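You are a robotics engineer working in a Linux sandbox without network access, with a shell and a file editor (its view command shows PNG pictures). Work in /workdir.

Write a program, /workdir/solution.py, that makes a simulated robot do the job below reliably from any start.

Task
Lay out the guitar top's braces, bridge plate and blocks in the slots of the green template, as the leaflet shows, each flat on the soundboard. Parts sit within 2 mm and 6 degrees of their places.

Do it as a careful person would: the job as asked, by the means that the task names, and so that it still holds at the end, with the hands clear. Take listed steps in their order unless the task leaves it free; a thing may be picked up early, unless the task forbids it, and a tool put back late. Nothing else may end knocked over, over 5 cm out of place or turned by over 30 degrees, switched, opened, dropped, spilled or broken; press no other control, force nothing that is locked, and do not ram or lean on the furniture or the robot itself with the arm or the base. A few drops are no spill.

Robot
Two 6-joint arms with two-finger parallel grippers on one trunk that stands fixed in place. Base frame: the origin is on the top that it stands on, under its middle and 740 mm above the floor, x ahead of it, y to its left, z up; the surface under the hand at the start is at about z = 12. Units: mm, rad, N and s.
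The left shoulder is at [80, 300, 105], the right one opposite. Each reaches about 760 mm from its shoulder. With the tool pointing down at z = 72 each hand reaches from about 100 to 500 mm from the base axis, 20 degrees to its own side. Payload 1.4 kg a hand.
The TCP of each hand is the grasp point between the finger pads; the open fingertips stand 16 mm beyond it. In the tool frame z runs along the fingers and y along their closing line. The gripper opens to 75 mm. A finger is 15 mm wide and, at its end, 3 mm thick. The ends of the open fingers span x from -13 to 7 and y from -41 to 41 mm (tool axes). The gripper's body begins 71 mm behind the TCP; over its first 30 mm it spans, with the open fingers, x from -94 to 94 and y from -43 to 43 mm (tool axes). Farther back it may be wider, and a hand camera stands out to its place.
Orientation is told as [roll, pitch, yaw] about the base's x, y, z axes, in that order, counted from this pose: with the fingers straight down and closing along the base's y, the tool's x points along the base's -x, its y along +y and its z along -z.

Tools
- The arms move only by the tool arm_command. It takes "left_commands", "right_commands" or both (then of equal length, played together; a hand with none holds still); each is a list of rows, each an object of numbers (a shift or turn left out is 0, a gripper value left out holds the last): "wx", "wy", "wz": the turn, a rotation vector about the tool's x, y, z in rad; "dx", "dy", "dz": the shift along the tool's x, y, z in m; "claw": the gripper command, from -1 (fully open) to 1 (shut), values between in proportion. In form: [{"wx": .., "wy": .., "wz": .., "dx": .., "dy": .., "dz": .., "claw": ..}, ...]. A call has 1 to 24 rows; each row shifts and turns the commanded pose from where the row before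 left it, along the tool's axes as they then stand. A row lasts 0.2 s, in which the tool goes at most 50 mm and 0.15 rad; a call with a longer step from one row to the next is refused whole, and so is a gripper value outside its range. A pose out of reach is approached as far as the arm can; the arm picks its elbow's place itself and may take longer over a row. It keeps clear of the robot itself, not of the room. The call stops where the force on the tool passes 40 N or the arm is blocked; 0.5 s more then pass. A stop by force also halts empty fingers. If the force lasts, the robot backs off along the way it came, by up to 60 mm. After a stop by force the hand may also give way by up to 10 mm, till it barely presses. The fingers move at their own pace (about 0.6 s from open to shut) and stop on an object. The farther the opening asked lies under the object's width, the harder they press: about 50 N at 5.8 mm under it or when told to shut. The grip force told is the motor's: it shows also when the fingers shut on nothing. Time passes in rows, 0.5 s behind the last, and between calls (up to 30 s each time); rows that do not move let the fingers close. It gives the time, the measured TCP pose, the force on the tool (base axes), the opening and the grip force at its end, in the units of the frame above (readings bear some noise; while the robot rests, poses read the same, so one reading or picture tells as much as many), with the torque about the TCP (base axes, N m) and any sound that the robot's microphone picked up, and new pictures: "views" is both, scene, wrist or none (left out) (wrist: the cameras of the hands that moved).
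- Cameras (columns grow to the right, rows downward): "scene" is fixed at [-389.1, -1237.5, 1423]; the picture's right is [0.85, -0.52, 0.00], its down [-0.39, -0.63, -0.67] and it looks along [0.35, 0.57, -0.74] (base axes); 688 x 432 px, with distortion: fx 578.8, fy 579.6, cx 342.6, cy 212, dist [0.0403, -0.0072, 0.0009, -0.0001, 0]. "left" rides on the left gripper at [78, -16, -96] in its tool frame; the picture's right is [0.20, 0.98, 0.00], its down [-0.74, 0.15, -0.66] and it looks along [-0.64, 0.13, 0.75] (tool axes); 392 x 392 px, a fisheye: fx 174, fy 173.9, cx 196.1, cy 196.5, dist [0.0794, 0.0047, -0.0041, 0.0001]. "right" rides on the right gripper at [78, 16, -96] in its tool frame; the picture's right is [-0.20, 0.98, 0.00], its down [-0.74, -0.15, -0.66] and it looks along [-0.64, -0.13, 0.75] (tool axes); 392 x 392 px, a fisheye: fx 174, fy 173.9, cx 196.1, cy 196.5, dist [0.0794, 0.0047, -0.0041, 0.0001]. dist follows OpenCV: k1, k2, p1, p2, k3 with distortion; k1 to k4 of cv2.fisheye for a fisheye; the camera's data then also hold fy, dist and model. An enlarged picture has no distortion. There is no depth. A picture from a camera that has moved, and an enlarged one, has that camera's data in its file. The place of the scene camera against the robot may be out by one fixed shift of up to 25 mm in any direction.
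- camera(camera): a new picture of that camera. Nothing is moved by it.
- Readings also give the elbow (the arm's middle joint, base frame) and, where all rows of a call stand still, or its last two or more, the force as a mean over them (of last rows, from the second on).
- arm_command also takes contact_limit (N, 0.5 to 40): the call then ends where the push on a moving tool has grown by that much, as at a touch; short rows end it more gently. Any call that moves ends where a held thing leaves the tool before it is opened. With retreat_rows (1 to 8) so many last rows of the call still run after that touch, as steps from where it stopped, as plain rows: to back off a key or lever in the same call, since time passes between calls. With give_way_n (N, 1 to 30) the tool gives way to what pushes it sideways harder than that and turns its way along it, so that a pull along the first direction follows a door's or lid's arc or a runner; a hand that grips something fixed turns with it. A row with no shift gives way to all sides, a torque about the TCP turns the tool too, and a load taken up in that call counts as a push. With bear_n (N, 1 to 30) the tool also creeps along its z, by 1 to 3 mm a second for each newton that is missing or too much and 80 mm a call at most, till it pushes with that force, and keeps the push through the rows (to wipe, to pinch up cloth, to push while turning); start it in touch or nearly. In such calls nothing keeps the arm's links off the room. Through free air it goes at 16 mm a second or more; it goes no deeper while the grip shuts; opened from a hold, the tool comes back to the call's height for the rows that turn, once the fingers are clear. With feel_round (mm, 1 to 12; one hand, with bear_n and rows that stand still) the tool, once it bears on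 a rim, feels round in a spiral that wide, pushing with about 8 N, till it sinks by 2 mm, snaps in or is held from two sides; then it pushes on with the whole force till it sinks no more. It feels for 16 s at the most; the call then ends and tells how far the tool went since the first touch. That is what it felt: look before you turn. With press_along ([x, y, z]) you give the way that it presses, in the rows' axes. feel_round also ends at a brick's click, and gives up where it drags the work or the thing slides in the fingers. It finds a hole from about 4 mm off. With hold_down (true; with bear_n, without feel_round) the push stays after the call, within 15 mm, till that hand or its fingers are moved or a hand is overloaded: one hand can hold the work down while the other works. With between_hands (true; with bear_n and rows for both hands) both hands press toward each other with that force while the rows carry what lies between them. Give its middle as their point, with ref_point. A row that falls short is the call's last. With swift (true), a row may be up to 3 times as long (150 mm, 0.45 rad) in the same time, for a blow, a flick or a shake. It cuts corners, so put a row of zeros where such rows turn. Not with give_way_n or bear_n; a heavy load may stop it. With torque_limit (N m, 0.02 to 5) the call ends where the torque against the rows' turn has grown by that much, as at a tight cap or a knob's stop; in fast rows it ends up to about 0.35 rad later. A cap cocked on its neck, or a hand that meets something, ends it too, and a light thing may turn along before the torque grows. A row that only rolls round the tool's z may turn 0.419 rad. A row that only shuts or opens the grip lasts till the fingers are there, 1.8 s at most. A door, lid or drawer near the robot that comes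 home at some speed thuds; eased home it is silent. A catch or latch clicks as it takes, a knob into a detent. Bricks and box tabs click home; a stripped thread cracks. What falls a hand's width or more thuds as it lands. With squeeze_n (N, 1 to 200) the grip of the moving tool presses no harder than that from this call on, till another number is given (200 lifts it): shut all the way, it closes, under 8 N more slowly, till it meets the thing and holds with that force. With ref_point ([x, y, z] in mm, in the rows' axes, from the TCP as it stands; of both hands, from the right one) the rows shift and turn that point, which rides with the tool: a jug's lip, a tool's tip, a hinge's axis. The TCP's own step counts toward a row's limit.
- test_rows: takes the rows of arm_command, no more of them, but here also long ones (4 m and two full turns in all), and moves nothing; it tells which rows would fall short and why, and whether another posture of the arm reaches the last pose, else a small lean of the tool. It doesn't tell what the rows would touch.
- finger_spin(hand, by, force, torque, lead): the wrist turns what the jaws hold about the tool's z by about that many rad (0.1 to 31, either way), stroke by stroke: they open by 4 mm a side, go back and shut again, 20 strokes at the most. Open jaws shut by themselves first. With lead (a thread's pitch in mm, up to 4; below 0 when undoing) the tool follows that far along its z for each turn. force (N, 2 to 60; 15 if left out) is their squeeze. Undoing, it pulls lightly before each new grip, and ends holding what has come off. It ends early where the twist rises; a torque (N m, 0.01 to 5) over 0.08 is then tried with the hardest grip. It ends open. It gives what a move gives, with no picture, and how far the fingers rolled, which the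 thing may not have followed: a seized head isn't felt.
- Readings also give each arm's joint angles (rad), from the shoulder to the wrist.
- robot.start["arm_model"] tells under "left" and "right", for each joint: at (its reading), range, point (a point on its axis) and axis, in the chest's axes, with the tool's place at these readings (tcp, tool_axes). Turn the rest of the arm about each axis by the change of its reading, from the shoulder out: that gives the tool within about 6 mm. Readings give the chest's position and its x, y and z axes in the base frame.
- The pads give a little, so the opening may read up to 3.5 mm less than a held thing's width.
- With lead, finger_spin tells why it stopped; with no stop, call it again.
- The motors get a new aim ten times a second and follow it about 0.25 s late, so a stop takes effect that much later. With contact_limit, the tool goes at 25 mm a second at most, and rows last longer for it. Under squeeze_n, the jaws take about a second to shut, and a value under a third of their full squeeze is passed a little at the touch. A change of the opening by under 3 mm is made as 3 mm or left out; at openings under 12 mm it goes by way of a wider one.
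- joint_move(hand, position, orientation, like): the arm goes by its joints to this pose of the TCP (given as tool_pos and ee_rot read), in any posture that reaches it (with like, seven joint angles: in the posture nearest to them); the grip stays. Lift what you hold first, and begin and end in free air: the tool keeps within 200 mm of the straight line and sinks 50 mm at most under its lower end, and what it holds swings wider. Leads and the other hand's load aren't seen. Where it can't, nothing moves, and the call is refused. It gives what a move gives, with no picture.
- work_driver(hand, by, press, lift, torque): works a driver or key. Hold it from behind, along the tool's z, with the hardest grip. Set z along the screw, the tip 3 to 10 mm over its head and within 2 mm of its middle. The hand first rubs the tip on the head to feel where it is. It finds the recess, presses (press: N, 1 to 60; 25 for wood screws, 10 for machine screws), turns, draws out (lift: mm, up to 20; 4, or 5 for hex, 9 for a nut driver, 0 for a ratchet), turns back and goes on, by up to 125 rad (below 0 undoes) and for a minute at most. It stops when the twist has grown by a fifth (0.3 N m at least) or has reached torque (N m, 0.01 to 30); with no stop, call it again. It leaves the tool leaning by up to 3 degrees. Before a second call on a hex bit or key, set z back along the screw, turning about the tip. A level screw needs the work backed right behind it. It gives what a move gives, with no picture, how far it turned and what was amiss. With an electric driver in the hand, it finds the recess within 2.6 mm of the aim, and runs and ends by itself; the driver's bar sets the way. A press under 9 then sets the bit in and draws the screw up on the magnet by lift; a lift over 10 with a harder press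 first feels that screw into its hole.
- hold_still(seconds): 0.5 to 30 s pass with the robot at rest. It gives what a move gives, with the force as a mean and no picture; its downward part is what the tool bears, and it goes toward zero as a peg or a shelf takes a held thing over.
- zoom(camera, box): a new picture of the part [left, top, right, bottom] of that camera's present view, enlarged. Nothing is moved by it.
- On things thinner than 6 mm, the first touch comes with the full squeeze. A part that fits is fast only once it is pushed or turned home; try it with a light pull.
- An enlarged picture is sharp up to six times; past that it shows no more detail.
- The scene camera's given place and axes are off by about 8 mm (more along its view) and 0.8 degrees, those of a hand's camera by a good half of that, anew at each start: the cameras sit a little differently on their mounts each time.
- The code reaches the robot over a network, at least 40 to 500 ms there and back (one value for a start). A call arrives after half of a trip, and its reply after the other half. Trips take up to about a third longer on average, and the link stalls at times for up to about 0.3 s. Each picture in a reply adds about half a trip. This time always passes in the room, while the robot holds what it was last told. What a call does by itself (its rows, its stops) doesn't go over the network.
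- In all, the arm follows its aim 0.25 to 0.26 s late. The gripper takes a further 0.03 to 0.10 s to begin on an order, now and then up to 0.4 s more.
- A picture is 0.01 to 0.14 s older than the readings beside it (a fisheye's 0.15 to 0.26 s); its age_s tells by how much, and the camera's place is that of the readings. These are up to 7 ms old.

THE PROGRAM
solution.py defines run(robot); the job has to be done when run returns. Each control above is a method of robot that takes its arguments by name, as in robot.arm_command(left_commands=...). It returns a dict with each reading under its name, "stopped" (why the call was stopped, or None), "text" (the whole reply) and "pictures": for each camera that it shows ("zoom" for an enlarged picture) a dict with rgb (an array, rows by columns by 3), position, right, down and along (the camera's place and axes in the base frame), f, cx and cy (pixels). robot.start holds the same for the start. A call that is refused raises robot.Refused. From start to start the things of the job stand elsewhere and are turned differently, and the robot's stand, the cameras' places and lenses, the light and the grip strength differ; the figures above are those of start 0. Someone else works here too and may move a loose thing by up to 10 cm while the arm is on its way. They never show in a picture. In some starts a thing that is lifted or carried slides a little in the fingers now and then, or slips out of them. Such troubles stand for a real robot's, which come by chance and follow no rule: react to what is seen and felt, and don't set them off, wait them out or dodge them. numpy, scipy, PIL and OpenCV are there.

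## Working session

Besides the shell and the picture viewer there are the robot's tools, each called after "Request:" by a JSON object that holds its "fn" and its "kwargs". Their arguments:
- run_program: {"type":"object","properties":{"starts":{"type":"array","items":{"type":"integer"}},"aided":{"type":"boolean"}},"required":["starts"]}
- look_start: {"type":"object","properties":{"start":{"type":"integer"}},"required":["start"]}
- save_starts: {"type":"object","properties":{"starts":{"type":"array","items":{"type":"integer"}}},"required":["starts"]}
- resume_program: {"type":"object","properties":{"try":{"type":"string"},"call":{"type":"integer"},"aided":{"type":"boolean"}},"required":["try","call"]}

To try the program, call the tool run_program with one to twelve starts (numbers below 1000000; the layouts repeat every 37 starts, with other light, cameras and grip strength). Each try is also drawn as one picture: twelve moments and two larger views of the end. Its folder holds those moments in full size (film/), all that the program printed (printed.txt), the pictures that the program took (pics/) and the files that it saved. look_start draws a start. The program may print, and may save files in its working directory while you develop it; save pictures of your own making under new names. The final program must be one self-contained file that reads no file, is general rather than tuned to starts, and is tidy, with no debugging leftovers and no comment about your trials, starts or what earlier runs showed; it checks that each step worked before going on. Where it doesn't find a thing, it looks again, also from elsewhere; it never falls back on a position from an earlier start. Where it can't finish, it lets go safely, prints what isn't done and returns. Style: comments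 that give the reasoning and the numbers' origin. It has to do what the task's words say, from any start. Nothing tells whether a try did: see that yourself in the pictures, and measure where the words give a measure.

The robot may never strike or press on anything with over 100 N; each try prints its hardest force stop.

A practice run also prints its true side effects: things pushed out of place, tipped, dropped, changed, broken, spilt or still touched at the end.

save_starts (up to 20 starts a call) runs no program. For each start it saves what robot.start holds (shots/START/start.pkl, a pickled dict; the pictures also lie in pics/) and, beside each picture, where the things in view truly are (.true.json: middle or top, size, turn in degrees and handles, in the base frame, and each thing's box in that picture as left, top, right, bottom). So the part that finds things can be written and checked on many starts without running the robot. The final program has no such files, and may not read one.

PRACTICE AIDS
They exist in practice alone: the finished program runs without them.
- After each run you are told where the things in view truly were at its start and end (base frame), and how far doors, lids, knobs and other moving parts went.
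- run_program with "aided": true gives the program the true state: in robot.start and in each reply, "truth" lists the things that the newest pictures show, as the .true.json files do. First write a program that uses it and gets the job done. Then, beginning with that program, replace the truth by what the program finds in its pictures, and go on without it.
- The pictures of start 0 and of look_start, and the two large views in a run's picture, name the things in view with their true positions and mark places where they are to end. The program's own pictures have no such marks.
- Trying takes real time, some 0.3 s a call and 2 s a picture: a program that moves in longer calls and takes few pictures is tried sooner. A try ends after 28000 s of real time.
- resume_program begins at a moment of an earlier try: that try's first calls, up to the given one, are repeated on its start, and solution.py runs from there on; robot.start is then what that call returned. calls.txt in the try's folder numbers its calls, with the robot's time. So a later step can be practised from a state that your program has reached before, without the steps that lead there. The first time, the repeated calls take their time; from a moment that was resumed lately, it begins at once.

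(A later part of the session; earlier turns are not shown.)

```bash
cd /workdir && cat src/50_space* src/55_grasps*
```

```text
# ----------------------------------------------------------------------------------------------
# Free space, and ways through it
# ----------------------------------------------------------------------------------------------

# Balls (tool x, y, z, radius) that cover the gripper with its camera, and a finger from its pad out.
HAND_BALLS = np.array([(x, y, -72, 20) for x in (-78, -44, -10) for y in (-28, 0, 28)]
                      + [(-44, 0, -110, 45), (-44, 0, -166, 50), (45, 0, -100, 20), (84, 14, -104, 22), (84, -14, -104, 22)])
FINGER_BALLS = np.array([(x, radius, z, radius) for z, back, radius in
                         ((14.4, -3.5, 1.6), (8, -10, 2.2), (0, -18, 3), (-14, -33, 4.2), (-28, -55, 7.5), (-45, -80, 11))
                         for x in np.linspace(back, FINGERTIP_X[1] - radius, 3)])
WRIST_MOTOR = np.array([55.0, 0.0, -66.0])  # its middle, in the frame of the forearm's end


def hand_balls(opening):
    """All balls of a hand; an array of openings gives a stack of them."""
    sides = np.repeat([0, 1, -1], [len(HAND_BALLS), len(FINGER_BALLS), len(FINGER_BALLS)])
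    return (np.vstack([HAND_BALLS, FINGER_BALLS, FINGER_BALLS * [1, -1, 1, 1]])
            + np.multiply.outer(opening, np.outer(sides, (0, 0.5, 0, 0))))


def ground_mask(view, doubt=0.0):
    """The pixels that show the bench, the template, or something small with bench all round it.

    Those within `doubt` (rad) of anything else are left out.
    """
    rgb, clear = cv2.GaussianBlur(view.rgb, (0, 0), 0.8), view.clear_pixels(3)
    warm = warmth(np.maximum(rgb, rgb[..., [1, 1, 2]])) > view.bench_warmth - 0.14  # half way to wall, floor and paper
    mask = ((warm | (greenness(rgb) > 0.08) & (rgb[..., 1] > rgb[..., 2])) & clear).astype(np.uint8)
    outlines = cv2.findContours(cv2.erode(mask, None, iterations=2), cv2.RETR_EXTERNAL, cv2.CHAIN_APPROX_SIMPLE)[0]
    # Drawings on the leaflets have these colours too, but make small patches.
    large = [outline for outline in outlines if cv2.contourArea(outline) > 0.08 * mask.size]
    mask = cv2.dilate(cv2.drawContours(np.zeros_like(mask), large, -1, 1, cv2.FILLED), None, iterations=2) > 0
    return mask & (distance_transform_edt(mask | ~clear) > doubt * view.focal[0])


class Space:
    """What the arms must keep clear of: the robot, the parts, and all that was not seen to be free.

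    A line of sight that ends on the bench runs through free air, and nothing hangs over the bench.
    So each cell of a plan keeps the lowest height at which such a line has crossed it.
    """

    CELL, LAYER = 10.0, 20.0
    CORNER = np.array([-300.0, -1150.0, 0.0])
    FOLD_RADIUS, FOLD_HEIGHT = 265.0, 240.0  # the room round and over its foot that a folded arm takes
    LEAFLET_WIDTH, LEAFLET_SLOPE = 420.0, 2.75  # it leans back by 25 degrees; this slope allows for 20

    def __init__(self, arms):
        self.arms, self.parts = arms, []
        self.template_pose = None
        self.cells = self.CORNER + self.CELL * np.stack([*np.mgrid[:126, :231], np.zeros((126, 231))], -1)
        self.levels = np.arange(0, 641, self.LAYER)
        self.bare = np.zeros(self.cells.shape[:2], bool)  # cells seen to be empty bench
        self.flat = self.bare.copy()  # cells round a part that was found, where at most its stand is
        self.random = np.random.default_rng(0)
        self.forget()

    def forget(self):
        self.free_from = np.full(self.bare.shape, np.inf)
        for arm in self.arms:
            self.free_from[norm(self.cells - arm.linkage.foot) < self.FOLD_RADIUS] = self.FOLD_HEIGHT
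        # The robot's base has its own model, and behind it there is only the open room.
        self.free_from[(self.distance_to_base(self.cells) < 40) | (self.cells[..., 0] < 0)] = 0

    def carve(self, view, doubt=0.0):
        mask = ground_mask(view, doubt).astype(np.float32)
        for z in self.levels[self.levels < view.eye[2] - 30]:
            points = self.cells + z * UP
            steep = norm(points - view.eye) < 2.6 * (view.eye[2] - z)  # flat lines magnify any error
            self.free_from[(self.free_from > z) & steep & (sample(mask, view.project(points)) > 0.9)] = z

    def allow_for_leaflet(self, tops):
        """Look for the leaflet's footprint beside the work board. It leans away, which leaves room over its foot."""
        x, y, _ = np.moveaxis(place(inverse(self.template_pose), self.cells), -1, 0)
        strip = (abs(x) < 450) & (abs(abs(y) - BOARD[1][1] - 65) < 65)
        x, y, unseen = x[strip], y[strip], tops[strip] > 0

        def footprint(side, middle, foot, margin=0):
            return (abs(x - middle) < self.LEAFLET_WIDTH / 2 + margin) & (side * y > foot - margin)

        side, middle, foot = max(itertools.product((-1, 1), range(-150, 200, 5), range(160, 240, 4)),
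                                 key=lambda guess: (unseen[footprint(*guess)] - 0.3).sum())
        inside = footprint(side, middle, foot, 15)
        if unseen[inside].mean() > 0.3 > unseen[(side * y > foot) & ~inside].mean():  # a wall would go on at its sides
            tops[strip] = np.where(inside, (side * y - foot + 12) * self.LEAFLET_SLOPE, tops[strip])

    def refresh(self, template_pose=None):
        """Work out, from what has been seen, the distances from tall things and the heights of low ones."""
        self.template_pose = template_pose
        tops = np.where(self.free_from > 40, self.free_from, 0)
        heights = np.select([self.bare, self.flat], [0, STAND_HEIGHT], LOW_THINGS)
        if template_pose is not None:
            board = self.distance_to_board(self.cells)
            heights[board < 15], tops[board < 0] = TEMPLATE_HEIGHT, 0
            self.allow_for_leaflet(tops)
        self.heights = cv2.dilate(heights, None, iterations=2)  # the highest within the radius of a hand's ball
        self.distances = distance_transform_edt(self.levels >= tops[..., None], (self.CELL, self.CELL, self.LAYER)) - self.CELL / 2

    def look_up(self, plan, points):
        index = (points - self.CORNER) / (self.CELL, self.CELL, self.LAYER)
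        return map_coordinates(plan, np.moveaxis(index, -1, 0)[:plan.ndim], order=1, mode="nearest")

    def distance_to_board(self, points):
        """As seen from above."""
        return box_distance(points * [1, 1, 0] + 10 * UP, self.template_pose, *BOARD)

    def distance_to_base(self, points, bulky=False):
        """From the mast and the arms' feet with their plates. The robot stops a hand's bulk short of these."""
        distances = [box_distance(points, np.eye(4), (-300, -45, 0), (45, 45, 900)) - 5 * bulky]
        for foot in (arm.linkage.foot for arm in self.arms):
            distances += [segment_distance(points, foot, foot + 105 * UP) - 66,
                          box_distance(points, shift(*foot), (-37, -101, 0), (37, 101, 22)) - 22 * bulky]
        return np.minimum.reduce(distances)

    @staticmethod
    def distance_to_arm(points, arm):
        """From the other arm, which is always folded away first unless it holds out a part."""
        links = arm.frames(arm.q if arm.part else arm.folded())[1:]
        joints = [pose[:3, 3] for pose in (links[:-1] if arm.part else [*links, links[-1] @ arm.mount])]
        distances = [segment_distance(points, a, b) - (85 if arm.part else 108) for a, b in zip(joints, joints[1:])]
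        if arm.part:
            distances += [norm(points - place(arm.tool, ball[:3])) - ball[3] for ball in hand_balls(arm.opening)]
        return np.minimum.reduce(distances)

    def distance_to_parts(self, points, but=None):
        distance = np.full(points.shape[:-1], 1e3)
        for part in self.parts:
            if part is not but:
                half = part.shape.size / 2
                distance = np.minimum(distance, box_distance(points, part.pose, half * [-1, -1, 0], half * [1, 1, 2]))
        return distance

    def clearance(self, arm, postures, opening, part=None, grip=None, floor=LOW_THINGS):
        """For each posture, the least gap between the arm, with its load, and anything but that part.

        Without a floor, the fingers and the load may touch the low things on the bench.
        """
        _, shoulder, elbow, forearm, _, tool = arm.frames(postures)
        motor = place_each(forearm, WRIST_MOTOR[None])
        shoulder, elbow, forearm = (pose[:, None, :3, 3] for pose in (shoulder, elbow, forearm))
        balls = hand_balls(opening)
        if grip is not None:
            balls = np.vstack([balls, np.pad(place(grip, part.shape.outline), ((0, 0), (0, 1)))])
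        links = elbow + (forearm - elbow) * np.linspace(0, 1, 5)[:, None]
        points = np.concatenate([links, motor, place_each(tool, balls[..., :3])], 1)
        radii = np.r_[45, 45, 45, 45, 50, 43, np.atleast_2d(balls[..., 3])[0]]
        on_hand, bulky = np.arange(len(radii)) > 5, radii > 15
        low = np.minimum(self.distance_to_parts(points, part), np.where(bulky, points[..., 2] - self.look_up(self.heights, points), np.inf))
        gaps = [self.look_up(self.distances, points), self.distance_to_base(points, bulky),
                *(self.distance_to_arm(points, other) for other in self.arms if other is not arm),
                np.where(on_hand, segment_distance(points, shoulder, elbow) - 59, np.inf), np.where(bulky, low, np.inf)]
        if floor is not None:
            # The board counts as lower than it is, so that the fingers can take things that lie on it.
            board = np.inf if self.template_pose is None else box_distance(points + 12 * UP, self.template_pose, *BOARD)
            gaps += [low, np.minimum(points[..., 2] - floor, board)]
        return (np.minimum.reduce(gaps) - radii).min(1)

    def feasible(self, arm, tools, openings, part, floor=-5.0, gap=2.0):
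        """Which stacks of tool poses (poses by ways) the arm can take without meeting anything but that part."""
        postures = arm.solve(np.array(tools))
        good = (arm.room(postures) > 0.04 + gap / 200).all(0)
        for bump in arm.bumps:
            good &= (norm((postures - bump) * arm.LEVERS) > 40).all(0)
        for posture in postures:
            if good.any():
                good[good] = self.clearance(arm, posture[good], openings[good], part, floor=floor) > gap
        return good

    def route(self, arm, goal, floor=LOW_THINGS):
        """Postures that lead to the goal: the shortest free way through a net of random ones."""
        def clearance(postures):
            return np.minimum.reduce([self.clearance(arm, postures, arm.opening, arm.part, arm.grip, floor),
                                      *(norm((postures - bump) * arm.LEVERS) - 25 for bump in arm.bumps)])

        ends = np.array([arm.q, goal])
        for count, scatter in ((0, 0), (200, 0.12), (500, 0.3), (1000, 0.6)):
            mixes = self.random.uniform(size=(count, 1)) + self.random.normal(0, scatter, (count, 4))[:, [0, 1, 1, 1, 2, 3]]
            nodes = ends[0] + np.clip(mixes, 0, 1) * (ends[1] - ends[0])
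            nodes += self.random.normal(0, scatter, (count, 6)) * [0.3, 1, 1, 0.6, 0.3, 0.6]
            nodes = np.vstack([ends, nodes[arm.room(nodes) > 0.06]])
            margins = np.minimum(clearance(nodes) - 1, 12)
            usable = np.r_[0, 1, 2 + np.flatnonzero(margins[2:] == 12)[:70]]
            nodes, margins = nodes[usable], margins[usable]
            swing = norm((nodes[:, None] - nodes) * arm.LEVERS)
            height = arm.linkage.tool(nodes)[:, 2, 3]
            cost = (swing + 20) * (1 + (height[:, None] + height) / (200 if arm.part else 2000))  # a load stays low
            free = set()
            for _ in range(250):
                previous, way = dijkstra(cost, indices=1, return_predecessors=True)[1], [0]
                if previous[0] < 0:
                    break
                while way[-1] != 1:
                    a, b = way[-1], previous[way[-1]]
                    steps = int(swing[a, b] / 12) + 2
                    if (a, b) not in free:
                        if (clearance(np.linspace(nodes[a], nodes[b], steps)) < np.linspace(margins[a], margins[b], steps)).any():
                            cost[a, b] = cost[b, a] = np.inf
                            break
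                        free.add((a, b))
                    way.append(b)
                else:
                    return nodes[way[1:]]
        raise Setback(f"no free way for the {arm.side} arm")

    def viewpoints(self, arm, points, distance, toward, spin, floor):
        """Postures from which the camera sees the points from about that way and distance, best first."""
        count = 3000
        ways = unit(toward + self.random.normal(size=(count, 3)) * self.random.uniform(0, 0.6, (count, 1)))
        spans = distance * np.exp(self.random.normal(0.1, 0.3, count))
        # The gripper and the lens leave a window of 0.35 by 0.8 rad to each side, 0.1 rad off the tool's z.
        eyes = (shift(*(points.mean(0) + ways * spans[:, None]).T) @ turn(2, np.arctan2(ways[:, 1], ways[:, 0]))
                @ turn(1, np.arccos(ways[:, 2])) @ turn(2, self.random.uniform(-np.pi, np.pi, count)) @ TOOL_DOWN)
        postures = arm.solve(eyes @ turn(1, 0.1) @ shift(*-arm.mount[:3, 3]))
        outside = (abs(unit(place_each(inverse(eyes), points))[..., :2]) - (0.3, 0.6)).max((1, 2)).clip(0)
        cost = 3 * norm(ways - toward) + 3 * abs(np.log(spans / distance)) + 0.25 * norm(postures - arm.q) + 30 * outside
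        if spin is not None:
            cost += abs(postures[:, 5] - spin)
        postures = postures[np.argsort(cost)]
        postures = postures[arm.room(postures) > 0.06]
        return postures[self.clearance(arm, postures, arm.opening, floor=floor) > 15]


# ----------------------------------------------------------------------------------------------
# Grasps
# ----------------------------------------------------------------------------------------------

GRASP = np.dtype([("tool", float, (4, 4)),  # the tool's pose in the part's frame before the fingers shut
                  ("grip", float, (4, 4)),  # the part's pose in the tool's frame after that
                  ("stance", object), ("opening", float),
                  ("tips", float),  # the fingertips' height over the part's underside
                  ("pitch", float),  # how far the hand leans toward its camera's side
                  ("square", bool),  # whether both pads meet the part flat
                  ("cost", float)])  # for leaning, and for gripping off the middle
ON_FINGERTIPS = TOOL_DOWN @ shift(-np.mean(FINGERTIP_X), 0, -FINGERTIP_Z)  # the tool standing on the origin


def best_first(grasps):
    return grasps[np.argsort(grasps["cost"], kind="stable")].view(np.recarray)


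@functools.cache
def grasps_of(stance, fine):
    """Ways to take a part that lies in a stance, best first.

    The fine ones are square and leave free what goes into the slot. The others go deeper and reach
    farther: the hand may roll over the part or stand askew to it, and the squeeze turns it straight.
    """
    shape, length, width = stance.shape, stance.length, stance.width
    corners = place(stance.pose, shape.corners)
    flank = corners[abs(corners[:, 1]) > width / 2 - 0.1]  # the corners of the faces that the pads meet
    top = flank[:, 2].max()
    low, tall = top < 9, top > LOW_THINGS
    shared = min(np.ptp(flank[flank[:, 1] * side > 0, 0]) for side in (-1, 1))  # the length of the shorter face
    span = max(0, 0.6 * (length / 2 - 30) if fine else min(shared / 2 - 8, length / 4 + 20))
    pitches = np.arange(-8, 9, 4) if fine and shape.thin else np.arange(-20, 36, 5) if fine else np.arange(-30, 56, 5)
    rolls = [0] if fine else [-6, 0, 6] if width > top else np.arange(-40, 41, 8)
    skews = [0] if fine or width > 16 else np.arange(-20, 21, 10)
    flip, offset, pitch, roll, skew = (values.ravel() for values in np.meshgrid(
        (0, np.pi), np.unique(np.linspace(-span, span, 13 if fine else 7)), *map(np.radians, (pitches, rolls, skews))))
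    tips = top - 25 if tall else min(top / 2, 6.5) if fine else 0.0
    overlap = top - tips - 3
    gap = (width * np.cos(roll) + overlap * abs(np.sin(roll))) / np.cos(skew) + 2 * overlap * abs(np.tan(skew))
    opening = np.minimum(gap + np.where((roll == 0) | tall, 13, 6), Arm.FULL_OPENING)
    # The middle between the fingertips lies over the lowest corner of a tip by this much:
    height = tips + 6 * abs(np.sin(pitch)) * np.cos(roll) + (not tall) * (opening / 2 + 3) * abs(np.sin(roll))
    over = top - height
    lead = 4 * np.tanh(3 * pitch) * (length < 9)  # a very short flank is met with the tip's lower corner
    hand = TOOL_DOWN @ shift(-lead) @ turn(1, -pitch) @ shift(-np.mean(FINGERTIP_X), 0, -FINGERTIP_Z)
    depth = over * np.cos(roll) - (width - over * abs(np.tan(roll))) / 2 * abs(np.sin(roll))
    held = inverse(stance.pose) @ shift(flank[:, 0].mean()) @ turn(2, flip) @ shift(offset)
    grasps = np.recarray(len(flip), GRASP)
    grasps.tool = held @ turn(2, skew) @ shift(0, over / 2 * np.tan(roll), height) @ turn(0, roll) @ hand
    grasps.grip = inverse(held @ shift(z=top - depth) @ hand)
    grasps.stance, grasps.opening, grasps.tips, grasps.pitch = stance, opening, tips, pitch
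    grasps.square = (roll == 0) & (skew == 0)
    # The camera should see the end that points its way; its view ends 0.36 rad off the tool's z.
    end = place_each(grasps.grip @ turn(2, flip), np.array([[-length / 2, 0, 0]]))[:, 0] - (78, 0, -96)
    unseen = np.maximum(np.arctan2(end[:, 0], end[:, 2]) - 0.33, 0)
    grasps.cost = (3 * pitch ** 2 + (offset / min(length / 2, 50)) ** 2 + 30 * fine * unseen + (width > 35) + ~grasps.square
                   + 150 / np.clip(top - 6, 0.5, 16) * roll ** 2 + length / 15 * skew ** 2)
    along = offset * np.cos(flip)
    sunk = np.interp(length / 2 - abs(along), (0, shape.taper + 1e-6), (top - TOE_HEIGHT, 0)) * (stance is shape.stances[0])
    usable = (gap < 68) & (depth + 4 * abs(np.sin(pitch)) - sunk > (1.5 if low else 3.5))
    if stance.across[2]:  # on its side, only the middle of a tapered part has parallel flanks
        usable &= abs(along) < length / 2 - shape.taper + 8
    if shape.notch:
        usable &= abs(along - NOTCH_X) > 17
    return best_first(grasps[usable])
```

```bash
cd /workdir && cat src/60_survey*
```

```text
# ----------------------------------------------------------------------------------------------
# Getting to know the bench
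# ----------------------------------------------------------------------------------------------

class Part:
    rubs = 0  #DEV
    def __init__(self, shape, pose, served=False):
        self.shape, self.pose = shape, shape.right_way_up(pose)
        self.served = served  # whether it may lie on or against a stand
        self.slot = None  # once it was seen to sit in one
        self.rubs = 0  # how often it was pushed toward one

    @property
    def stances(self):
        return self.shape.stances_at(self.pose)

    @property
    def level(self):
        return abs(self.pose[2, :3]).max() > np.cos(0.06)

    @property
    def solid(self):
        return moved_planes(self.shape.planes, self.pose)

    @property
    def corners(self):
        return place(self.pose, self.shape.corners)

    @property
    def lowest(self):
        return self.corners[:, 2].min()

    @property
    def middle(self):
        return place(self.pose, self.shape.middle)


class Survey:
    """Moves the arms about, and finds the template and the parts with the hands' cameras."""

    OVER_BLOCKS = 85.0
    # For the first, second and third close look at a patch: its slant, and the share of an outline that
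    # has to fit. Nearly all parts reach 0.8 at once, and the other kit's things stay under 0.7.
    CLOSE_LOOKS = ((0.6, 0.8), (-0.5, 0.73), (0.0, 0.62))

    def __init__(self, robot):
        self.robot = robot
        self.arms = [Arm(robot, side) for side in ("left", "right")]
        self.space = Space(self.arms)
        self.parts = self.space.parts
        self.template = Template()
        self.calibration = None
        self.random = self.space.random
        self.patches = []  # of wood colour, not yet explained
        self.examined = []  # patches that showed no missing part, once for each close look
        self.seen_from = np.full(self.space.bare.shape, np.inf)  # the least distance from which each cell was seen
        self.spilt = False  # whether a part may have come to lie on the work board

    @property
    def template_pose(self):
        return self.calibration.template_pose

    def other(self, arm):
        return self.arms[arm is self.arms[0]]

    def nearest_first(self, point):
        return sorted(self.arms, key=lambda arm: norm(arm.linkage.foot - point))

    def park(self, arm):
        if norm(arm.q - arm.folded()) > 0.2:
            arm.follow(self.space.route(arm, arm.folded()), rest=0)

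    def travel(self, arm, posture, floor=LOW_THINGS):
        """Take an arm to a posture by a free way, with the other one folded away unless it holds out a part."""
        if self.other(arm).part is None:
            self.park(self.other(arm))
        arm.follow(self.space.route(arm, posture, floor), 25 if arm.part else 35)
        if norm((arm.tool - arm.frames(posture)[-1])[:3, 3]) > 5:
            arm.settle()
            arm.follow([posture])

    def look_at(self, arm, points, distance, toward=UP, spin=None):
        for posture in self.space.viewpoints(arm, np.atleast_2d(points), distance, toward, spin, self.OVER_BLOCKS)[:3]:
            with contextlib.suppress(Setback):
                return self.travel(arm, posture, self.OVER_BLOCKS)
        raise Setback("no place to look from")

    def look_round(self, arm):
        """Swing a folded arm round, and note the free space and the bench's colour. Gives the views."""
        views, cells = [], self.space.cells
        for azimuth in np.linspace(1.5, -0.9, 5):
            arm.follow([arm.folded(azimuth, 1.5)])
            views.append(arm.look())
        arm.follow([arm.folded()], rest=0)
        around = cells[(norm(cells - arm.linkage.foot) < 500) & (cells[..., 0] > 0)]
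        colours = np.vstack([sample(view.rgb, view.project(around))[view.shows(around)] for view in views])
        arm.bench_warmth = np.median([arm.bench_warmth, *warmth(colours[bench_hued(colours)])])
        for view in views:
            view.anchor(arm)
            self.space.carve(view, doubt=0.08)  # an uncalibrated hand is some degrees off
        return views

    def begin(self):
        """Fold the arms, look all round, and calibrate on the template."""
        if self.calibration: return  #DEV
        for arm in self.arms:
            mounted = arm.find_mount()
            drawn_in = arm.FOLDED + arm.q * [1, 0, 0, 0, 0, 1]
            arm.follow([drawn_in, arm.folded()])
            if not mounted and not arm.find_mount():
                raise Setback(f"the {arm.side} camera does not show its fingers")
        sweep = [(arm, view) for arm in self.arms for view in self.look_round(arm)]
        self.space.refresh()
        scene = View(self.robot.camera(camera="scene")["pictures"]["scene"])
        for view in [scene, *sorted((view for _, view in sweep), key=lambda v: -(greenness(v.rgb) > 0.15).sum())[:3]]:
            if self.calibrate(self.template.search(view, (300, 0), 600, np.radians(np.arange(0, 360, 4)))[0]):
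                break
        else:
            raise Setback("the template was not found")
        self.space.forget()
        self.space.refresh(self.template_pose)
        for arm, view in sweep:
            view.anchor(arm)
            self.take_in(view)
            keep('sweep', view)  #DEV

    def calibrate(self, guess):
        """Sight the template with both arms from several sides. Tells whether it is where guessed."""
        self.calibration = Calibration(self.arms, guess)
        for arm in self.nearest_first(guess[:3, 3]):
            inward = unit(arm.linkage.foot - guess[:3, 3])
            for distance, slant, spin in ((350, 0.5, 0), (240, 0.3, 1.5), (300, 0.9, -1.5), (220, 0.3, 0)):
                pose = self.template_pose
                with contextlib.suppress(Setback):
                    self.look_at(arm, place(pose, (20, 0, 0)), distance, unit(UP + slant * inward), spin)
                    view = arm.zoom(place(pose, self.template.points), least=0.5)
                    self.calibration.add(view, self.sight_template([view], 45))
                    self.calibration.solve()
            if not self.calibration.sightings[arm.side]:
                return False
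        return True

    def sight_template(self, views, doubt=5):
        self.template.solids = [part.solid for part in self.parts]
        self.template.filled = [part.slot for part in self.parts if part.slot]
        fit = self.template.find(views, self.template_pose, doubt)
        keep('sight', views, fit)  #DEV
        log('sight', views[0].side, fit.share, fit.count, tw(inverse(self.template_pose) @ fit.pose))  #DEV
        if fit.share < 0.6 or fit.count < 50:
            raise Setback("the template does not show")
        return fit

    def pin(self, views):
        """Correct views from one place so that they show the template just where it is known to be."""
        motion = self.template_pose @ inverse(self.sight_template(views).pose)
        for view in views:
            view.correct(motion)

    def floor_under(self, points, margin=0.0):
        """The height of the bench, or of the work board or the template for points within `margin` mm of these."""
        beyond = self.template.look_up(self.template.beyond_outline, place(inverse(self.template_pose), points), 1e3)
        return np.select([beyond < margin, self.space.distance_to_board(points) < margin], [TEMPLATE_HEIGHT, BOARD_HEIGHT])

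    def within_reach(self, points):
        return (np.min([norm(points - arm.linkage.foot) for arm in self.arms], 0) < 760) & (points[..., 0] > -30)

    def solids(self, but=None):
        """What may hide a part: the other parts, the hand that holds it, the work board, and the walls of a slot."""
        board = [(x, y, z) for x, y in itertools.product(*np.transpose(BOARD)[:2]) for z in (0, BOARD_HEIGHT)]
        sheet = [(x, y, z) for x, y in OUTLINE[::4] for z in (0, TEMPLATE_HEIGHT - 3.5)]
        under = self.template_pose @ shift(z=-TEMPLATE_HEIGHT)
        return ([part.solid for part in self.parts if part is not but]
                + [solid for arm in self.arms if arm.part for solid in gripper_solids(arm.tool, arm.opening)]
                + [moved_planes(hull_planes(points), under) for points in (board, sheet)])

    def wood_in(self, view, where=True):
        """A view's wood masks, and the patches in it that belong to no known part.

        The work board has wood colours of its own, so only a view that is pinned to it is searched there.
        """
        masks, pinned = wood_masks(view), view.correction is not None
        pixels = np.stack(np.meshgrid(*map(np.arange, view.size)), -1)
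        bottom, middle, top = (view.on_level(pixels, z) for z in (0, BOARD_HEIGHT, TEMPLATE_HEIGHT))
        floors = np.where(self.floor_under(top, 3) == TEMPLATE_HEIGHT, TEMPLATE_HEIGHT, self.floor_under(middle, 3))
        plain = where & (floors == 0) & (self.floor_under(bottom, 3) == 0)  # where no wood is to be expected
        if pinned:
            board = (floors == BOARD_HEIGHT) & (self.floor_under(middle, -2) == BOARD_HEIGHT) & view.clear_pixels(2)
            if board.any():  # it has the parts' hue, but is darker
                masks["pale"][board] *= (view.rgb[board, 1] > 1.2 * np.median(view.rgb[board, 1])) | bleached(view.rgb, 0.93)[board]
            plain |= board | (self.template.look_up(self.template.within_green, place(inverse(self.template_pose), top)) > 2)
        mm_per_pixel, patches = norm(middle - view.eye) / view.focal[0], []
        for wood in ("pale", "red"):
            wooden = masks[wood] > 0.5
            new = wooden & (plain | (floors > 0) * (pinned and wood == "red"))
            for part in self.parts:
                new[new] = ~hidden(view.eye, bottom[new], [part.solid], 2 if part.slot else 4)
            seeds = distance_transform_edt(new) > np.maximum(1, 1.2 / mm_per_pixel) * pinned  # less the slivers along edges
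            masks[wood][wooden & ~new] = 0.5
            if seeds.any():  # a patch is followed some way into the wood that belongs there, as across a slot
                near = distance_transform_edt(~seeds) * mm_per_pixel < 6
                patches += patches_in(view, wood, wooden & near & (plain | pinned), floors * pinned)
        return masks, [patch for patch in patches if self.within_reach(patch.middle)
                       and (pinned or np.median(self.space.distance_to_board(patch.points)) > 7)]

    def take_in(self, view):
        """Note the free space, the bare bench and the wood that a wide view shows. Gives the wood's patches."""
        if self.spilt and norm(view.eye - self.template_pose[:3, 3]) < 450:
            with contextlib.suppress(Setback):
                self.pin([view])
        cells, (masks, patches) = self.space.cells, self.wood_in(view, ground_mask(view))
        distances = norm(cells - view.eye)
        better = ((distances < np.minimum(2.2 * view.eye[2], np.maximum(self.seen_from, 330)))
                  & (sample(view.clear_pixels(10).astype(np.float32), view.project(cells)) > 0.9))
        around = np.array([(x, y, 0) for x in (-3.3, 0, 3.3) for y in (-3.3, 0, 3.3)])
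        if better.any():
            self.space.bare[better] = sample(masks["bench"], view.project(cells[better][:, None] + around)).min(1) > 0.5
            self.seen_from[better] = distances[better]
        self.space.carve(view)
        self.space.refresh(self.template_pose)
        self.patches += patches
        keep('take_in', view, [(p.wood, p.points) for p in patches])  #DEV
        return patches

    def explained(self, patch):
        loose = [part.solid for part in self.parts if part.slot is None]
        return hidden(patch.eye, patch.points, loose, 6 + patch.distance / 40).mean() > 0.8

    def look_with_either(self, points, distance, toward=UP):
        """Look at points with the nearer empty hand, or else with the other. Gives the arm that does."""
        for arm in self.nearest_first(points.mean(0)):
            if arm.part is None:
                with contextlib.suppress(Setback):
                    self.look_at(arm, points, distance, toward)
                    return arm
        raise Setback("no place to look from")

    def side_view(self, a, b, slant, lengthwise=0.0):
        """The way from which to see the top and the handier side and end of a part that lies from a to b."""
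        inward = min((arm.linkage.foot - (a + b) / 2 for arm in self.arms), key=norm)
        inward *= np.sign(norm(inward) - 230)  # close to its foot an arm can only look from farther out
        across, along = (way * np.sign(dot(way, inward)) for way in (unit(np.cross(b - a, UP)), unit(b - a)))
        return unit(UP + slant * across + lengthwise * along)

    def same_patch(self, patch, others):
        """The one of the other patches that shows the same thing."""
        near = [other for other in others if patch.gap(other) < 30 and not self.explained(other)]
        if not near:
            raise Setback("the patch has gone")
        return min(near, key=patch.gap)

    def look_closely(self, patch, slant):
        """Gives the arm that has looked at a patch, its view, and the missing shapes that fit, each with its fit."""
        for spare in (0, 50, 100):  # step back while the patch runs out of the picture
            a, b = patch.ends(self.random)
            ends = np.array([a, b]) + np.outer((-spare, spare), unit(b - a))
            arm = self.look_with_either(ends, 190 + 0.3 * norm(ends[1] - ends[0]), self.side_view(a, b, slant))
            overview = arm.look()
            wide = self.same_patch(patch, self.take_in(overview))
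            view = arm.zoom(grown(np.vstack([wide.points, ends]) if spare else wide.points, 12))
            view.correct(overview.correction)
            masks, patches = self.wood_in(view)
            close = self.same_patch(wide, patches)
            patch.points = close.points
            if view.shows(grown(close.ends(self.random), 5)).all():
                shapes = dict.fromkeys(LOWER_CROSS if shape.notch else shape for shape in self.missing() + [SPACER])
                return arm, view, recognise(view, masks[patch.wood], close, shapes, self.solids(), self.random)
        raise Setback("the patch runs out of the picture")

    def examine(self, patch, slant, least):
        """Find out what makes a patch, and add it to the known parts if it is a missing one."""
        self.examined.append(patch)
        arm, view, found = self.look_closely(patch, slant)
        if not found or found[0][1].share < least:
            return
        part = Part(found[0][0], found[0][1].pose)
        if part.shape is not SPACER and part.pose[2, 2] < 0.98:
            # What seems to have toppled has to look so from another side too.
            arm, second, again = self.look_closely(patch, 0.0 if slant else 0.6)
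            spread, rivals = (3, 3, 3, 0.02, 0.02, 0.02), {}
            for other, entries in ((second, found), (view, again)):
                for shape, fit in entries[:3]:
                    check = Silhouette(shape, self.solids()).refit([other], fit.pose, spread, spread, self.random)
                    if fit.share + check.share > 2 * least:
                        rivals[Part(shape, fit.pose)] = (fit.error + check.error) / 2 + oddness(fit.pose)
            log('confirmed', [(p.shape.name, round(float(e), 2), pp(p.pose)[2:5]) for p, e in rivals.items()])  #DEV
            if not rivals:
                return
            part = min(rivals, key=rivals.get)
        if part.shape.notch:
            part = self.tell_cross_brace(arm, part)
        if part.shape is SPACER:
            self.examined += [patch] * (len(self.CLOSE_LOOKS) - 1)
        elif part.shape in self.missing():
            self.examined.pop()  # what is left of the patch is another thing
            self.adopt(arm, part)

    def adopt(self, arm, part):
        on_bench = not self.floor_under(part.corners).any()
        part.served = on_bench and part.shape.thin
        if on_bench and part.level and not part.served and part.lowest < 8:
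            self.calibration.add_level(arm, part.middle * [1, 1, 0] + part.lowest * UP, 3)
        self.parts.append(part)
        self.space.flat |= part.shape.distance(place(inverse(part.pose), self.space.cells)) < 30
        self.space.refresh(self.template_pose)

    def lose(self, part):
        """Forget a part that is not where it was thought to be."""
        self.parts.remove(part)
        self.space.bare &= part.shape.distance(place(inverse(shift(z=-part.lowest) @ part.pose), self.space.cells)) > 30

    def doubt(self, point, radius):
        """Forget what was seen of the bench round a point, so that a search looks there again."""
        self.spilt |= self.space.distance_to_board(point) < radius
        self.seen_from[norm((self.space.cells - point)[..., :2]) < radius] = np.inf
        self.examined = [patch for patch in self.examined if norm(patch.middle - point) > radius + 70]
        self.patches = []

    def tell_cross_brace(self, arm, part):
        """Which cross brace lies there and in which pose, by its notch. One in its foot shows only from aslant."""
        places = place(part.pose, [(NOTCH_X, 0, 8), (-NOTCH_X, 0, 8)])
        for slant in (None, 0.9, -0.9):
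            if slant:
                arm = self.look_with_either(places, 190, self.side_view(*places, slant))
            view = arm.zoom(grown(places, 20))
            seen = fit_edges(Silhouette(part.shape, self.solids()), [view], part.pose, (4, 2, 1), (0.1, 3, 1, 0.01, 0.01, 0.01))
            signs = notch_signs(view, seen.pose)
            log('notch', signs.ravel(), pp(seen.pose))  #DEV
            keep('notch', view, seen.pose)  #DEV
            second, first = np.sort(signs.ravel())[-2:]
            face, end = np.unravel_index(signs.argmax(), (2, 2))
            if first > max(0.08, 2.5 * second):
                return Part((LOWER_CROSS, UPPER_CROSS)[face], part.pose @ turn(2, np.pi * end))
        raise Setback("the notch of a cross brace does not show")

    def missing(self):
        shapes = [slot.shape for slot in SLOTS]
        for part in self.parts:
            shapes.remove(part.shape)
        return shapes

    def search(self, shapes, near=None):
        """Look for missing parts of these shapes: twice at each patch of wood, where the bench was seen worst, at each patch again."""
        cells = self.space.cells
        for _ in range(80):
            woods = {shape.wood for shape in self.missing() if shape in shapes}
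            self.patches = [patch for patch in self.patches if not self.explained(patch)]
            if not woods:
                break
            here = min((arm.tool[:3, 3] for arm in self.arms), key=lambda point: point[2]) if near is None else near
            looks = {patch: sum(patch.gap(other) < 15 or patch is other for other in self.examined)
                     for patch in self.patches if patch.wood in woods}
            fewest = min(looks.values(), default=len(self.CLOSE_LOOKS))
            on_bench = self.within_reach(cells) & ((distance_transform_edt(~self.space.bare) < 6) | (self.floor_under(cells) > 0))
            poorly_seen = cv2.blur((on_bench & (self.seen_from > 380)).astype(np.float32), (15, 15)) * on_bench
            with contextlib.suppress(Setback):
                if fewest > 1 and poorly_seen.max() > 0.04:
                    target = cells.reshape(-1, 3)[(poorly_seen / (norm(cells - here) + 200)).argmax()]
                    self.seen_from[(norm(cells - target) < 80) & (self.seen_from > 380)] = 380
                    log('explore', target)  #DEV
                    self.take_in(self.look_with_either(target[None], 260).look())
                elif fewest < len(self.CLOSE_LOOKS):
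                    self.examine(min((patch for patch in looks if looks[patch] == fewest),
                                     key=lambda patch: norm(patch.middle - here) + patch.distance), *self.CLOSE_LOOKS[fewest])
                else:
                    break
        self.calibration.solve()
```

```bash
cd /workdir && sed -n 130,353p src/30_vision.py; cat dev/t59.py; cat dev/lib.py
```

```text
        clear = self.framed(coarse, 0) & ~hidden(self.eye, self.eye + 400 * self.rays(coarse), self.gripper, margin)
        return cv2.resize(clear.astype(np.float32), self.size) > 0.8


class Fit:
    """A fitted pose with its information and mean error, the visible edge points and which of them agree."""

    def __init__(self, pose, points=np.zeros((0, 3)), agree=np.zeros(0, bool), information=None, error=np.inf):
        self.pose, self.points, self.agree, self.information, self.error = pose, points, agree, information, error
        self.count = agree.sum()
        self.share = self.count / max(len(agree), 1)


def slope_of(profiles):
    return gaussian_filter1d(profiles, 1.6, axis=1, order=1, mode="nearest")


def find_edges(target, view, pose, reach):
    """Search across each of the target's visible edge points, up to `reach` mm, for its edge.

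    Gives the points, the edges' normals and places in the picture (nan if not found), and the
    pixels per mm.
    """
    points, ways, outward = target.edges(view, pose)
    there = place(pose, points)
    pixels = view.project(there)
    normals = unit((view.project(place(pose, points + 0.3 * ways)) - pixels)[:, ::-1] * [1, -1])
    normals *= np.sign(dot(view.project(place(pose, points + 0.3 * outward)) - pixels, normals))[:, None]
    scale = norm(edge_gradient(view, pose, points, normals))
    if len(points) == 0:
        return points, normals, pixels, scale
    limit = np.clip(reach * scale, 1.5, 40)[:, None]
    steps = np.arange(-np.ceil(limit.max()) - 3, np.ceil(limit.max()) + 3.1, 0.5)
    lines = pixels[:, None] + normals[:, None] * steps[:, None]
    profiles = np.mean([sample(view.rgb, lines + normals[:, None, ::-1] * [aside, -aside]) for aside in (-1.3, 0, 1.3)], 0)
    smooth = gaussian_filter1d(profiles, 1.2, axis=1, mode="nearest")
    slope, plausible = target.judge(profiles, np.roll(smooth, 4, 1), np.roll(smooth, -4, 1))
    peaks = (slope >= np.roll(slope, 1, 1)) & (slope > np.roll(slope, -1, 1)) & (abs(steps) <= limit)
    merit = peaks * plausible * np.sqrt(abs(slope)) / (1 + 2 * (steps / limit) ** 2)
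    best, rows = np.clip(merit.argmax(1), 1, len(steps) - 2), np.arange(len(points))
    before, at, after = slope[rows, best - 1], slope[rows, best], slope[rows, best + 1]
    offset = steps[best] + 0.25 * (before - after) / np.minimum(before - 2 * at + after, -1e-6)
    offset[merit.max(1) == 0] = np.nan
    return points, normals, pixels + normals * offset[:, None], scale


def edge_gradient(view, pose, points, normals):
    """Pixels along the normals for each mm that the points move along their own frame's axes."""
    pixels = view.project(place(pose, points + 0.05 * np.vstack([np.zeros(3), np.eye(3)])[:, None]))
    return dot(pixels[1:] - pixels[0], normals).T / 0.05


def fit_edges(target, views, pose, reaches, spread, expected=None):
    """Move a pose till the target's edges lie on those in the views.

    `reaches` are the search widths of the rounds; `spread` is how far (mm and rad, in its own
    axes) the pose may well lie from the expected one, or the covariance of that. Blur makes bright
    things look larger, so each view has a common offset of its edges as a further unknown.
    """
    expected = pose if expected is None else expected
    covariance = spread if np.ndim(spread) == 2 else np.diag(np.square(spread))
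    stiffness = block_diag(inverse(covariance), np.eye(len(views)) / 0.3 ** 2)
    swell = np.zeros(len(views))
    for reach in reaches:
        found = [find_edges(target, view, pose, reach) for view in views]
        scale = np.concatenate([entry[3] for entry in found])
        if len(scale) < 8:
            return Fit(pose)
        # An edge is good to 0.15 px and 0.1 mm. Neighbouring points err alike, so ten count as one.
        noise = np.hypot(0.15, 0.1 * scale)
        tolerance = np.maximum(3 * noise, reach * scale / 3)
        for _ in range(3):
            rows, errors = [], []
            for k, (view, (points, normals, pixels, _)) in enumerate(zip(views, found)):
                gradient = edge_gradient(view, pose, points, normals)
                rows.append(np.c_[gradient, np.cross(points, gradient), np.eye(len(views))[[k] * len(points)]])
                errors.append(dot(view.project(place(pose, points)) - pixels, normals) + swell[k])
            rows, errors = np.vstack(rows), np.nan_to_num(np.concatenate(errors), nan=1e4)
            weights = 1 / (1 + (errors / tolerance) ** 2) ** 2 / (10 * noise ** 2)
            normal = rows.T @ (rows * weights[:, None]) + stiffness
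            strain = np.r_[to_twist(inverse(expected) @ pose), swell]
            step = -np.linalg.solve(normal, rows.T @ (weights * errors) + stiffness @ strain)
            pose, swell = pose @ from_twist(step), swell + step[6:]
    return Fit(pose, np.vstack([entry[0] for entry in found]), abs(errors) < 3.5 * noise,
               inverse(inverse(normal)[:6, :6]), np.minimum(abs(errors) / noise, 5).mean())


class Fingers:
    """The outline of both fingers as their own hand's camera sees it, in the tool's frame."""

    OUTER = [(7, 3.05, 13.5), (7, 8.1, -14), (7, 16.75, -34)]
    END = [(6.5, 0.6, 16), (6.5, 2.4, 16)]
    PAD_BEHIND = [(4, 0, 16), (-5, 0, 16), (-15, 0.2, 6)]  # the outline where the pad faces the camera
    PAD_FRONT = [(7, -0.1, 14), (7, -0.1, 0)]

    def edges(self, view, pose):
        eye = place(inverse(pose), view.eye)
        samples = []
        for side in (-1, 1):
            pad = self.PAD_BEHIND if side * eye[1] < view.opening / 2 else self.PAD_FRONT
            for line, outward in ((self.OUTER, (0, 1, 0)), (self.END, (0.7, 0, 0.7)), (pad, (0, -1, 0))):
                line = np.array(line, float) + [0, view.opening / 2, 0]
                for a, b in zip(line, line[1:]):
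                    for along in np.linspace(0.1, 0.9, 12):
                        samples.append(np.array([a + (b - a) * along, unit(b - a), outward]) * [1, side, 1])
        samples = np.array(samples)
        samples = samples[view.framed(view.project(place(pose, samples[:, 0])))]
        return samples[:, 0], samples[:, 1], samples[:, 2]

    def judge(self, profiles, inner, outer):
        slope = norm(slope_of(profiles))
        grey = np.ptp(inner, axis=-1) < 0.25 * inner.max(-1) + 6
        return slope, grey & (inner.max(-1) < 130) & (outer.max(-1) > inner.max(-1) - 5) & (slope > 1.2)

    def fit(self, views):
        """The tool's pose in views taken from one place at different openings."""
        # The camera sits up to some 12 mm off its told place: try all shifts that show in a picture.
        tool = views[0].tool
        tip = np.array(self.END[0])
        sight = unit(tip - place(inverse(tool), views[0].eye))
        axes = np.array([sight, (0, 1, 0), unit(np.cross(sight, (0, 1, 0)))])
        span = np.arange(-13, 13.1, 0.8125)
        shifts = np.array(list(itertools.product(span[::2], span, span))) @ axes
        merit = 0
        for view in views:
            points, _, outward = self.edges(view, tool)
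            shade = np.log(cv2.GaussianBlur(view.rgb, (0, 0), 1.2) + 10)
            inner, outer = (sample(shade, view.project(place(tool, (points + sign * outward)[1::4, None] + shifts)), np.nan)
                            for sign in (-0.9, 0.9))
            brighter = outer.max(-1) > inner.max(-1)
            merit += np.nan_to_num(brighter * np.tanh(3 * norm(outer - inner)) * (np.ptp(inner, axis=-1) < 0.3)).sum(0)
        start = tool @ shift(*shifts[merit.argmax()])
        return fit_edges(self, views, start, (2, 1.5, 1, 0.7, 0.5), (8, 8, 8, 0.01, 0.01, 0.01), tool)


class Template:
    """The borders of the template's green: its outline, the sound hole, the empty slots and the seated parts."""

    PLAN_CORNER = np.array([-250, -250])  # of the plans below, which have a cell for each mm

    def __init__(self):
        angles = np.radians(np.arange(0, 360, 15))
        hole = np.c_[SOUND_HOLE[0] + SOUND_HOLE[1] * np.cos(angles), SOUND_HOLE[1] * np.sin(angles)]
        self.rims = [slot.rim for slot in SLOTS] + [hole, OUTLINE]  # green lies to the right of each
        samples = []
        for number, rim in enumerate(self.rims):
            for a, b in zip(rim, np.roll(rim, -1, 0)):
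                way, length = unit(b - a), norm(b - a)
                for along in np.linspace(2.2, length - 2.2, max(2, int(length / 4))):
                    samples.append([*(a + way * along), 0, *way, 0, -way[1], way[0], 0, number])
        samples = np.array(samples)
        samples = samples[abs(samples[:, :2]).sum(1) > 9]  # there is no edge where the slots cross
        self.points, self.ways, self.outward = samples[:, :3], samples[:, 3:6], samples[:, 6:9]
        self.rim_numbers = samples[:, 9].astype(int)
        self.solids = []  # what lies or is held over it
        self.filled = []  # slots
        *slots, hole, sheet = (cv2.fillPoly(np.zeros((500, 500), np.uint8), [(rim - self.PLAN_CORNER).round().astype(np.int32)], 1) > 0
                               for rim in self.rims)
        sheet &= ~hole
        self.beyond_outline = (distance_transform_edt(~sheet) - distance_transform_edt(sheet)).astype(np.float32)
        self.within_green = distance_transform_edt(sheet & ~np.any(slots, 0)).astype(np.float32)

    def look_up(self, plan, points, outside=0.0):
        return sample(plan, points[..., :2] - self.PLAN_CORNER, outside)

    def edges(self, view, pose):
        return [np.vstack(entries) for entries in zip(self.cut_edges(view, pose), *self.part_edges(view, pose))]

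    def part_edges(self, view, pose):
        """The outlines of the seated parts, where green shows behind them."""
        eye = place(inverse(pose), view.eye)
        for slot in self.filled:
            points, ways, outward = slot.shape.contour(place(inverse(slot.seat), eye))
            points, ways, outward = place(slot.seat, points), ways @ slot.seat[:3, :3].T, outward @ slot.seat[:3, :3].T
            sight = points + 2.5 * outward - eye
            behind = eye - sight * eye[2] / np.minimum(sight[:, 2:], -1)
            use = (points[:, 2] > 0.5) & (self.look_up(self.within_green, behind) > 1.5)
            use[use] = view.shows(place(pose, behind[use]), self.solids, 1.0)
            yield points[use], ways[use], -outward[use]

    def cut_edges(self, view, pose):
        sight = place(inverse(pose), view.eye) - self.points
        facing = dot(sight, self.outward)
        # Where the green wall of a cut shows, the green ends at that wall's foot.
        points = self.points - np.outer(facing > 0, SLOT_DEPTH * UP)
        # Leave out slots of which too narrow a strip of floor shows to find its two edges apart.
        floor = np.where(self.rim_numbers < len(SLOTS), 7.8, 20) - SLOT_DEPTH * abs(facing) / sight[:, 2]
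        strip = norm(view.project(place(pose, points + self.outward)) - view.project(place(pose, points))) * floor
        use = np.flatnonzero(strip > 3)
        use = use[view.shows(place(pose, points[use]), self.solids, 2.0)]
        return points[use], self.ways[use], self.outward[use]

    def judge(self, profiles, inner, outer):
        slope = slope_of(profiles[..., 0])
        return slope, (greenness(inner) > 0.06) & (greenness(outer) < greenness(inner) - 0.05) & (slope > 1.5)

    def search(self, view, middle, span, yaws):
        """Slide the template over the view as seen from above; gives the best pose for each yaw, best first."""
        cell = 3.0
        steps = np.arange(-span - 300, span + 300.1, cell)
        ground = np.stack([*np.meshgrid(middle[0] + steps, middle[1] + steps), np.full((len(steps),) * 2, TEMPLATE_HEIGHT)], -1)
        blue = np.maximum(view.rgb[..., 2] - view.rgb[..., 1], 0) / (view.rgb[..., 1] + 10)
        green = np.clip(10 * (greenness(view.rgb) - blue / 2) - 0.3, -1, 1) * view.clear_pixels(10)
        plan = sample(green, view.project(ground))
        found = []
        for yaw in yaws:
            stamp = np.zeros((201, 201), np.float32)
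            board = [(BOARD[i][0], BOARD[j][1]) for i, j in ((0, 0), (0, 1), (1, 1), (1, 0))]
            for rim, value in [(np.array(board) * 1.12, -1), (OUTLINE, 1)] + [(rim, -1) for rim in self.rims[:-1]]:
                corners = rim @ turn(2, yaw)[:2, :2].T / cell + 100
                cv2.fillPoly(stamp, [corners.round().astype(np.int32)], value)
            _, merit, _, (column, row) = cv2.minMaxLoc(cv2.matchTemplate(plan, stamp, cv2.TM_CCORR))
            found.append((merit, flat_pose(*ground[row + 100, column + 100], yaw)))
        return [pose for _, pose in sorted(found, key=lambda entry: -entry[0])]

    def find(self, views, guess, doubt):
        """Fit the template to views from one place, when it may well lie `doubt` mm off the guess."""
        spread = np.repeat([doubt, doubt / 200], 3)  # the camera's turn, which does it, has a lever of some 200 mm
        fit = fit_edges(self, views, guess, (5, 3, 1.5, 1), spread)
        if fit.share < 0.7:
            yaws = yaw_of(guess) + np.radians(np.arange(-8, 8.1, 2))
            for start in self.search(views[0], guess[:2, 3], 3 * doubt + 15, yaws)[:3]:
                fit = max(fit, fit_edges(self, views, start, (12, 8, 5, 3, 1.5, 1), spread, guess), key=lambda f: f.share)
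        return fit
from sim import *
ims=[]
for run,cp,name in (('040_start44',401,'long finger'),('040_start44',523,'long finger'),('040_start60',795,'short finger'),('033_start28',424,'long finger')):
    j=load_checkpoint(f'/workdir/runs/{run}/cp/{cp}.pkl',FakeRobot(None))[0]; sp=j.space
    p=max((p for p in j.parts if name in p.shape.name and p.slot is None),key=lambda p:min(norm(p.middle-a.linkage.foot) for a in j.arms))
    L=[t for t in truth_of(int(run[9:])%37) if t['name']=='leaflet']; print(run,pp(p.pose),[(t['centre'],t['size'],t['yaw']) for t in L])
    d0=sp.distances.copy()
    for extra in (0,5,10,20,40,1000):
        sp.distances=d0+extra
        print('  ',extra,[(a.side[0],len(g),int(g.square.sum()),round(float(g.cost[0]),1)) for a,g in j.holds(p)],[len(j.strokes(a,p)[0]) for a in j.arms])
    i,k=((p.middle-sp.CORNER)[:2]/10).round().astype(int); m=sp.free_from[i-25:i+16,k-20:k+21]
    im=cv2.resize(cv2.applyColorMap(np.clip(np.nan_to_num(m,posinf=400)/400*255,0,255).astype(np.uint8),cv2.COLORMAP_JET)[::-1,::-1],(392,392),interpolation=cv2.INTER_NEAREST)
    px=lambda P:np.c_[(k+20.5-(P[:,1]-sp.CORNER[1])/10),(i+15.5-(P[:,0]-sp.CORNER[0])/10)]*392/41
    cv2.polylines(im,[px(p.corners[:4]).astype(np.int32)],True,(255,255,255))
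    for t in L: cv2.polylines(im,[px(place(flat_pose(*t['centre'],np.radians(t['yaw'])),[(210,96,0),(210,-96,0),(-210,-96,0),(-210,96,0)])).astype(np.int32)],True,(255,255,255))
    if cp!=523: ims.append(im)
for n in (1134,1175):
  for _,_,vs,fit in kept('040_start38',lambda t,m:t=='sight' and m==n):
    T=Template(); ims+=[show_fit(T,v,fit.pose,1,1) for v in vs[:1+(n==1134)]]
mont(ims,3,'../view/a.png')
import glob,pickle,sys,json,time
sys.path.insert(0,'/workdir/dev')
for f in sorted(glob.glob('/workdir/src/*.py')):
    exec(compile(open(f).read(),f,'exec'))
from mont import mont
np.set_printoptions(suppress=True,linewidth=170,precision=2)
def start(s): return pickle.load(open(f'/workdir/shots/{s}/start.pkl','rb'))
def bgr(v,z=1):
    im=np.clip(v.rgb[...,::-1],0,255).astype(np.uint8).copy()
    return im if z==1 else cv2.resize(im,None,fx=z,fy=z,interpolation=cv2.INTER_CUBIC)
def dots(im,px,col,z=1,r=0):
    for p in px:
        if np.isfinite(p).all() and abs(p).max()<1e4: cv2.circle(im,((p+.5)*z-.5).round().astype(int),r,col,-1)
def show_fit(target,v,pose,reach=1,z=2,im=None):
    im=bgr(v,z) if im is None else im
    P,n,px,sc=find_edges(target,v,pose,reach); u=v.project(place(pose,P)); ok=abs(dot(u-px,n))<3.5*np.hypot(.15,.1*sc)
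    dots(im,u[ok],(255,0,0),z,1); dots(im,u[~ok],(0,0,255),z,1); dots(im,px[~ok],(0,255,255),z,0); return im
exec(open('/workdir/dev/devlog.py').read())
def log(*a): print(*[round(float(x),2) if isinstance(x,(float,np.floating)) else x for x in a])
def keep(*a): pass
def kept(run,tags=None):
    d=glob.glob(f'/workdir/runs/{run}')[0]; out=[]
    def fat(x):
        if isinstance(x,list): return [fat(y) for y in x]
        if isinstance(x,dict) and 'view' in x:
            v=View.__new__(View); v.__dict__.update(x['view']); v.rgb=cv2.imread(f"{d}/my/{v.number}.png")[...,::-1].astype(np.float32); return v
        if isinstance(x,dict) and 'shape' in x: return [s for s in SHAPES+[SPACER] if s.name==x['shape']][0]
        if isinstance(x,dict) and 'fit' in x: f=Fit(None); f.__dict__.update(x['fit']); return f
        return x
    with open(d+'/kept.pkl','rb') as f:
        while True:
            try: tag,n,a=pickle.load(f)
            except EOFError: break
            if tags is None or (tags(tag,n) if callable(tags) else tag in tags): out.append((tag,n,*fat(a)))
    return out
def show_map(m):
    im=cv2.applyColorMap(np.clip(np.nan_to_num(m,posinf=400)/400*255,0,255).astype(np.uint8),cv2.COLORMAP_JET)[::-1,::-1]
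    return cv2.resize(im,None,fx=3.39,fy=3.11,interpolation=cv2.INTER_NEAREST)
class FakeRobot:
    class Refused(Exception): pass
    def __init__(s,st): s.start=st
def rstart(run): return pickle.load(open(glob.glob(f'/workdir/runs/{run}')[0]+'/start.pkl','rb'))
def truth_of(s):
    T={}
    for f in glob.glob(f'/workdir/shots/{s}/pics/*.true.json'):
        for t in json.load(open(f))['things']:
            if 'centre' in t: T[t['name'],tuple(t['centre'])]=t
    return list(T.values())
```

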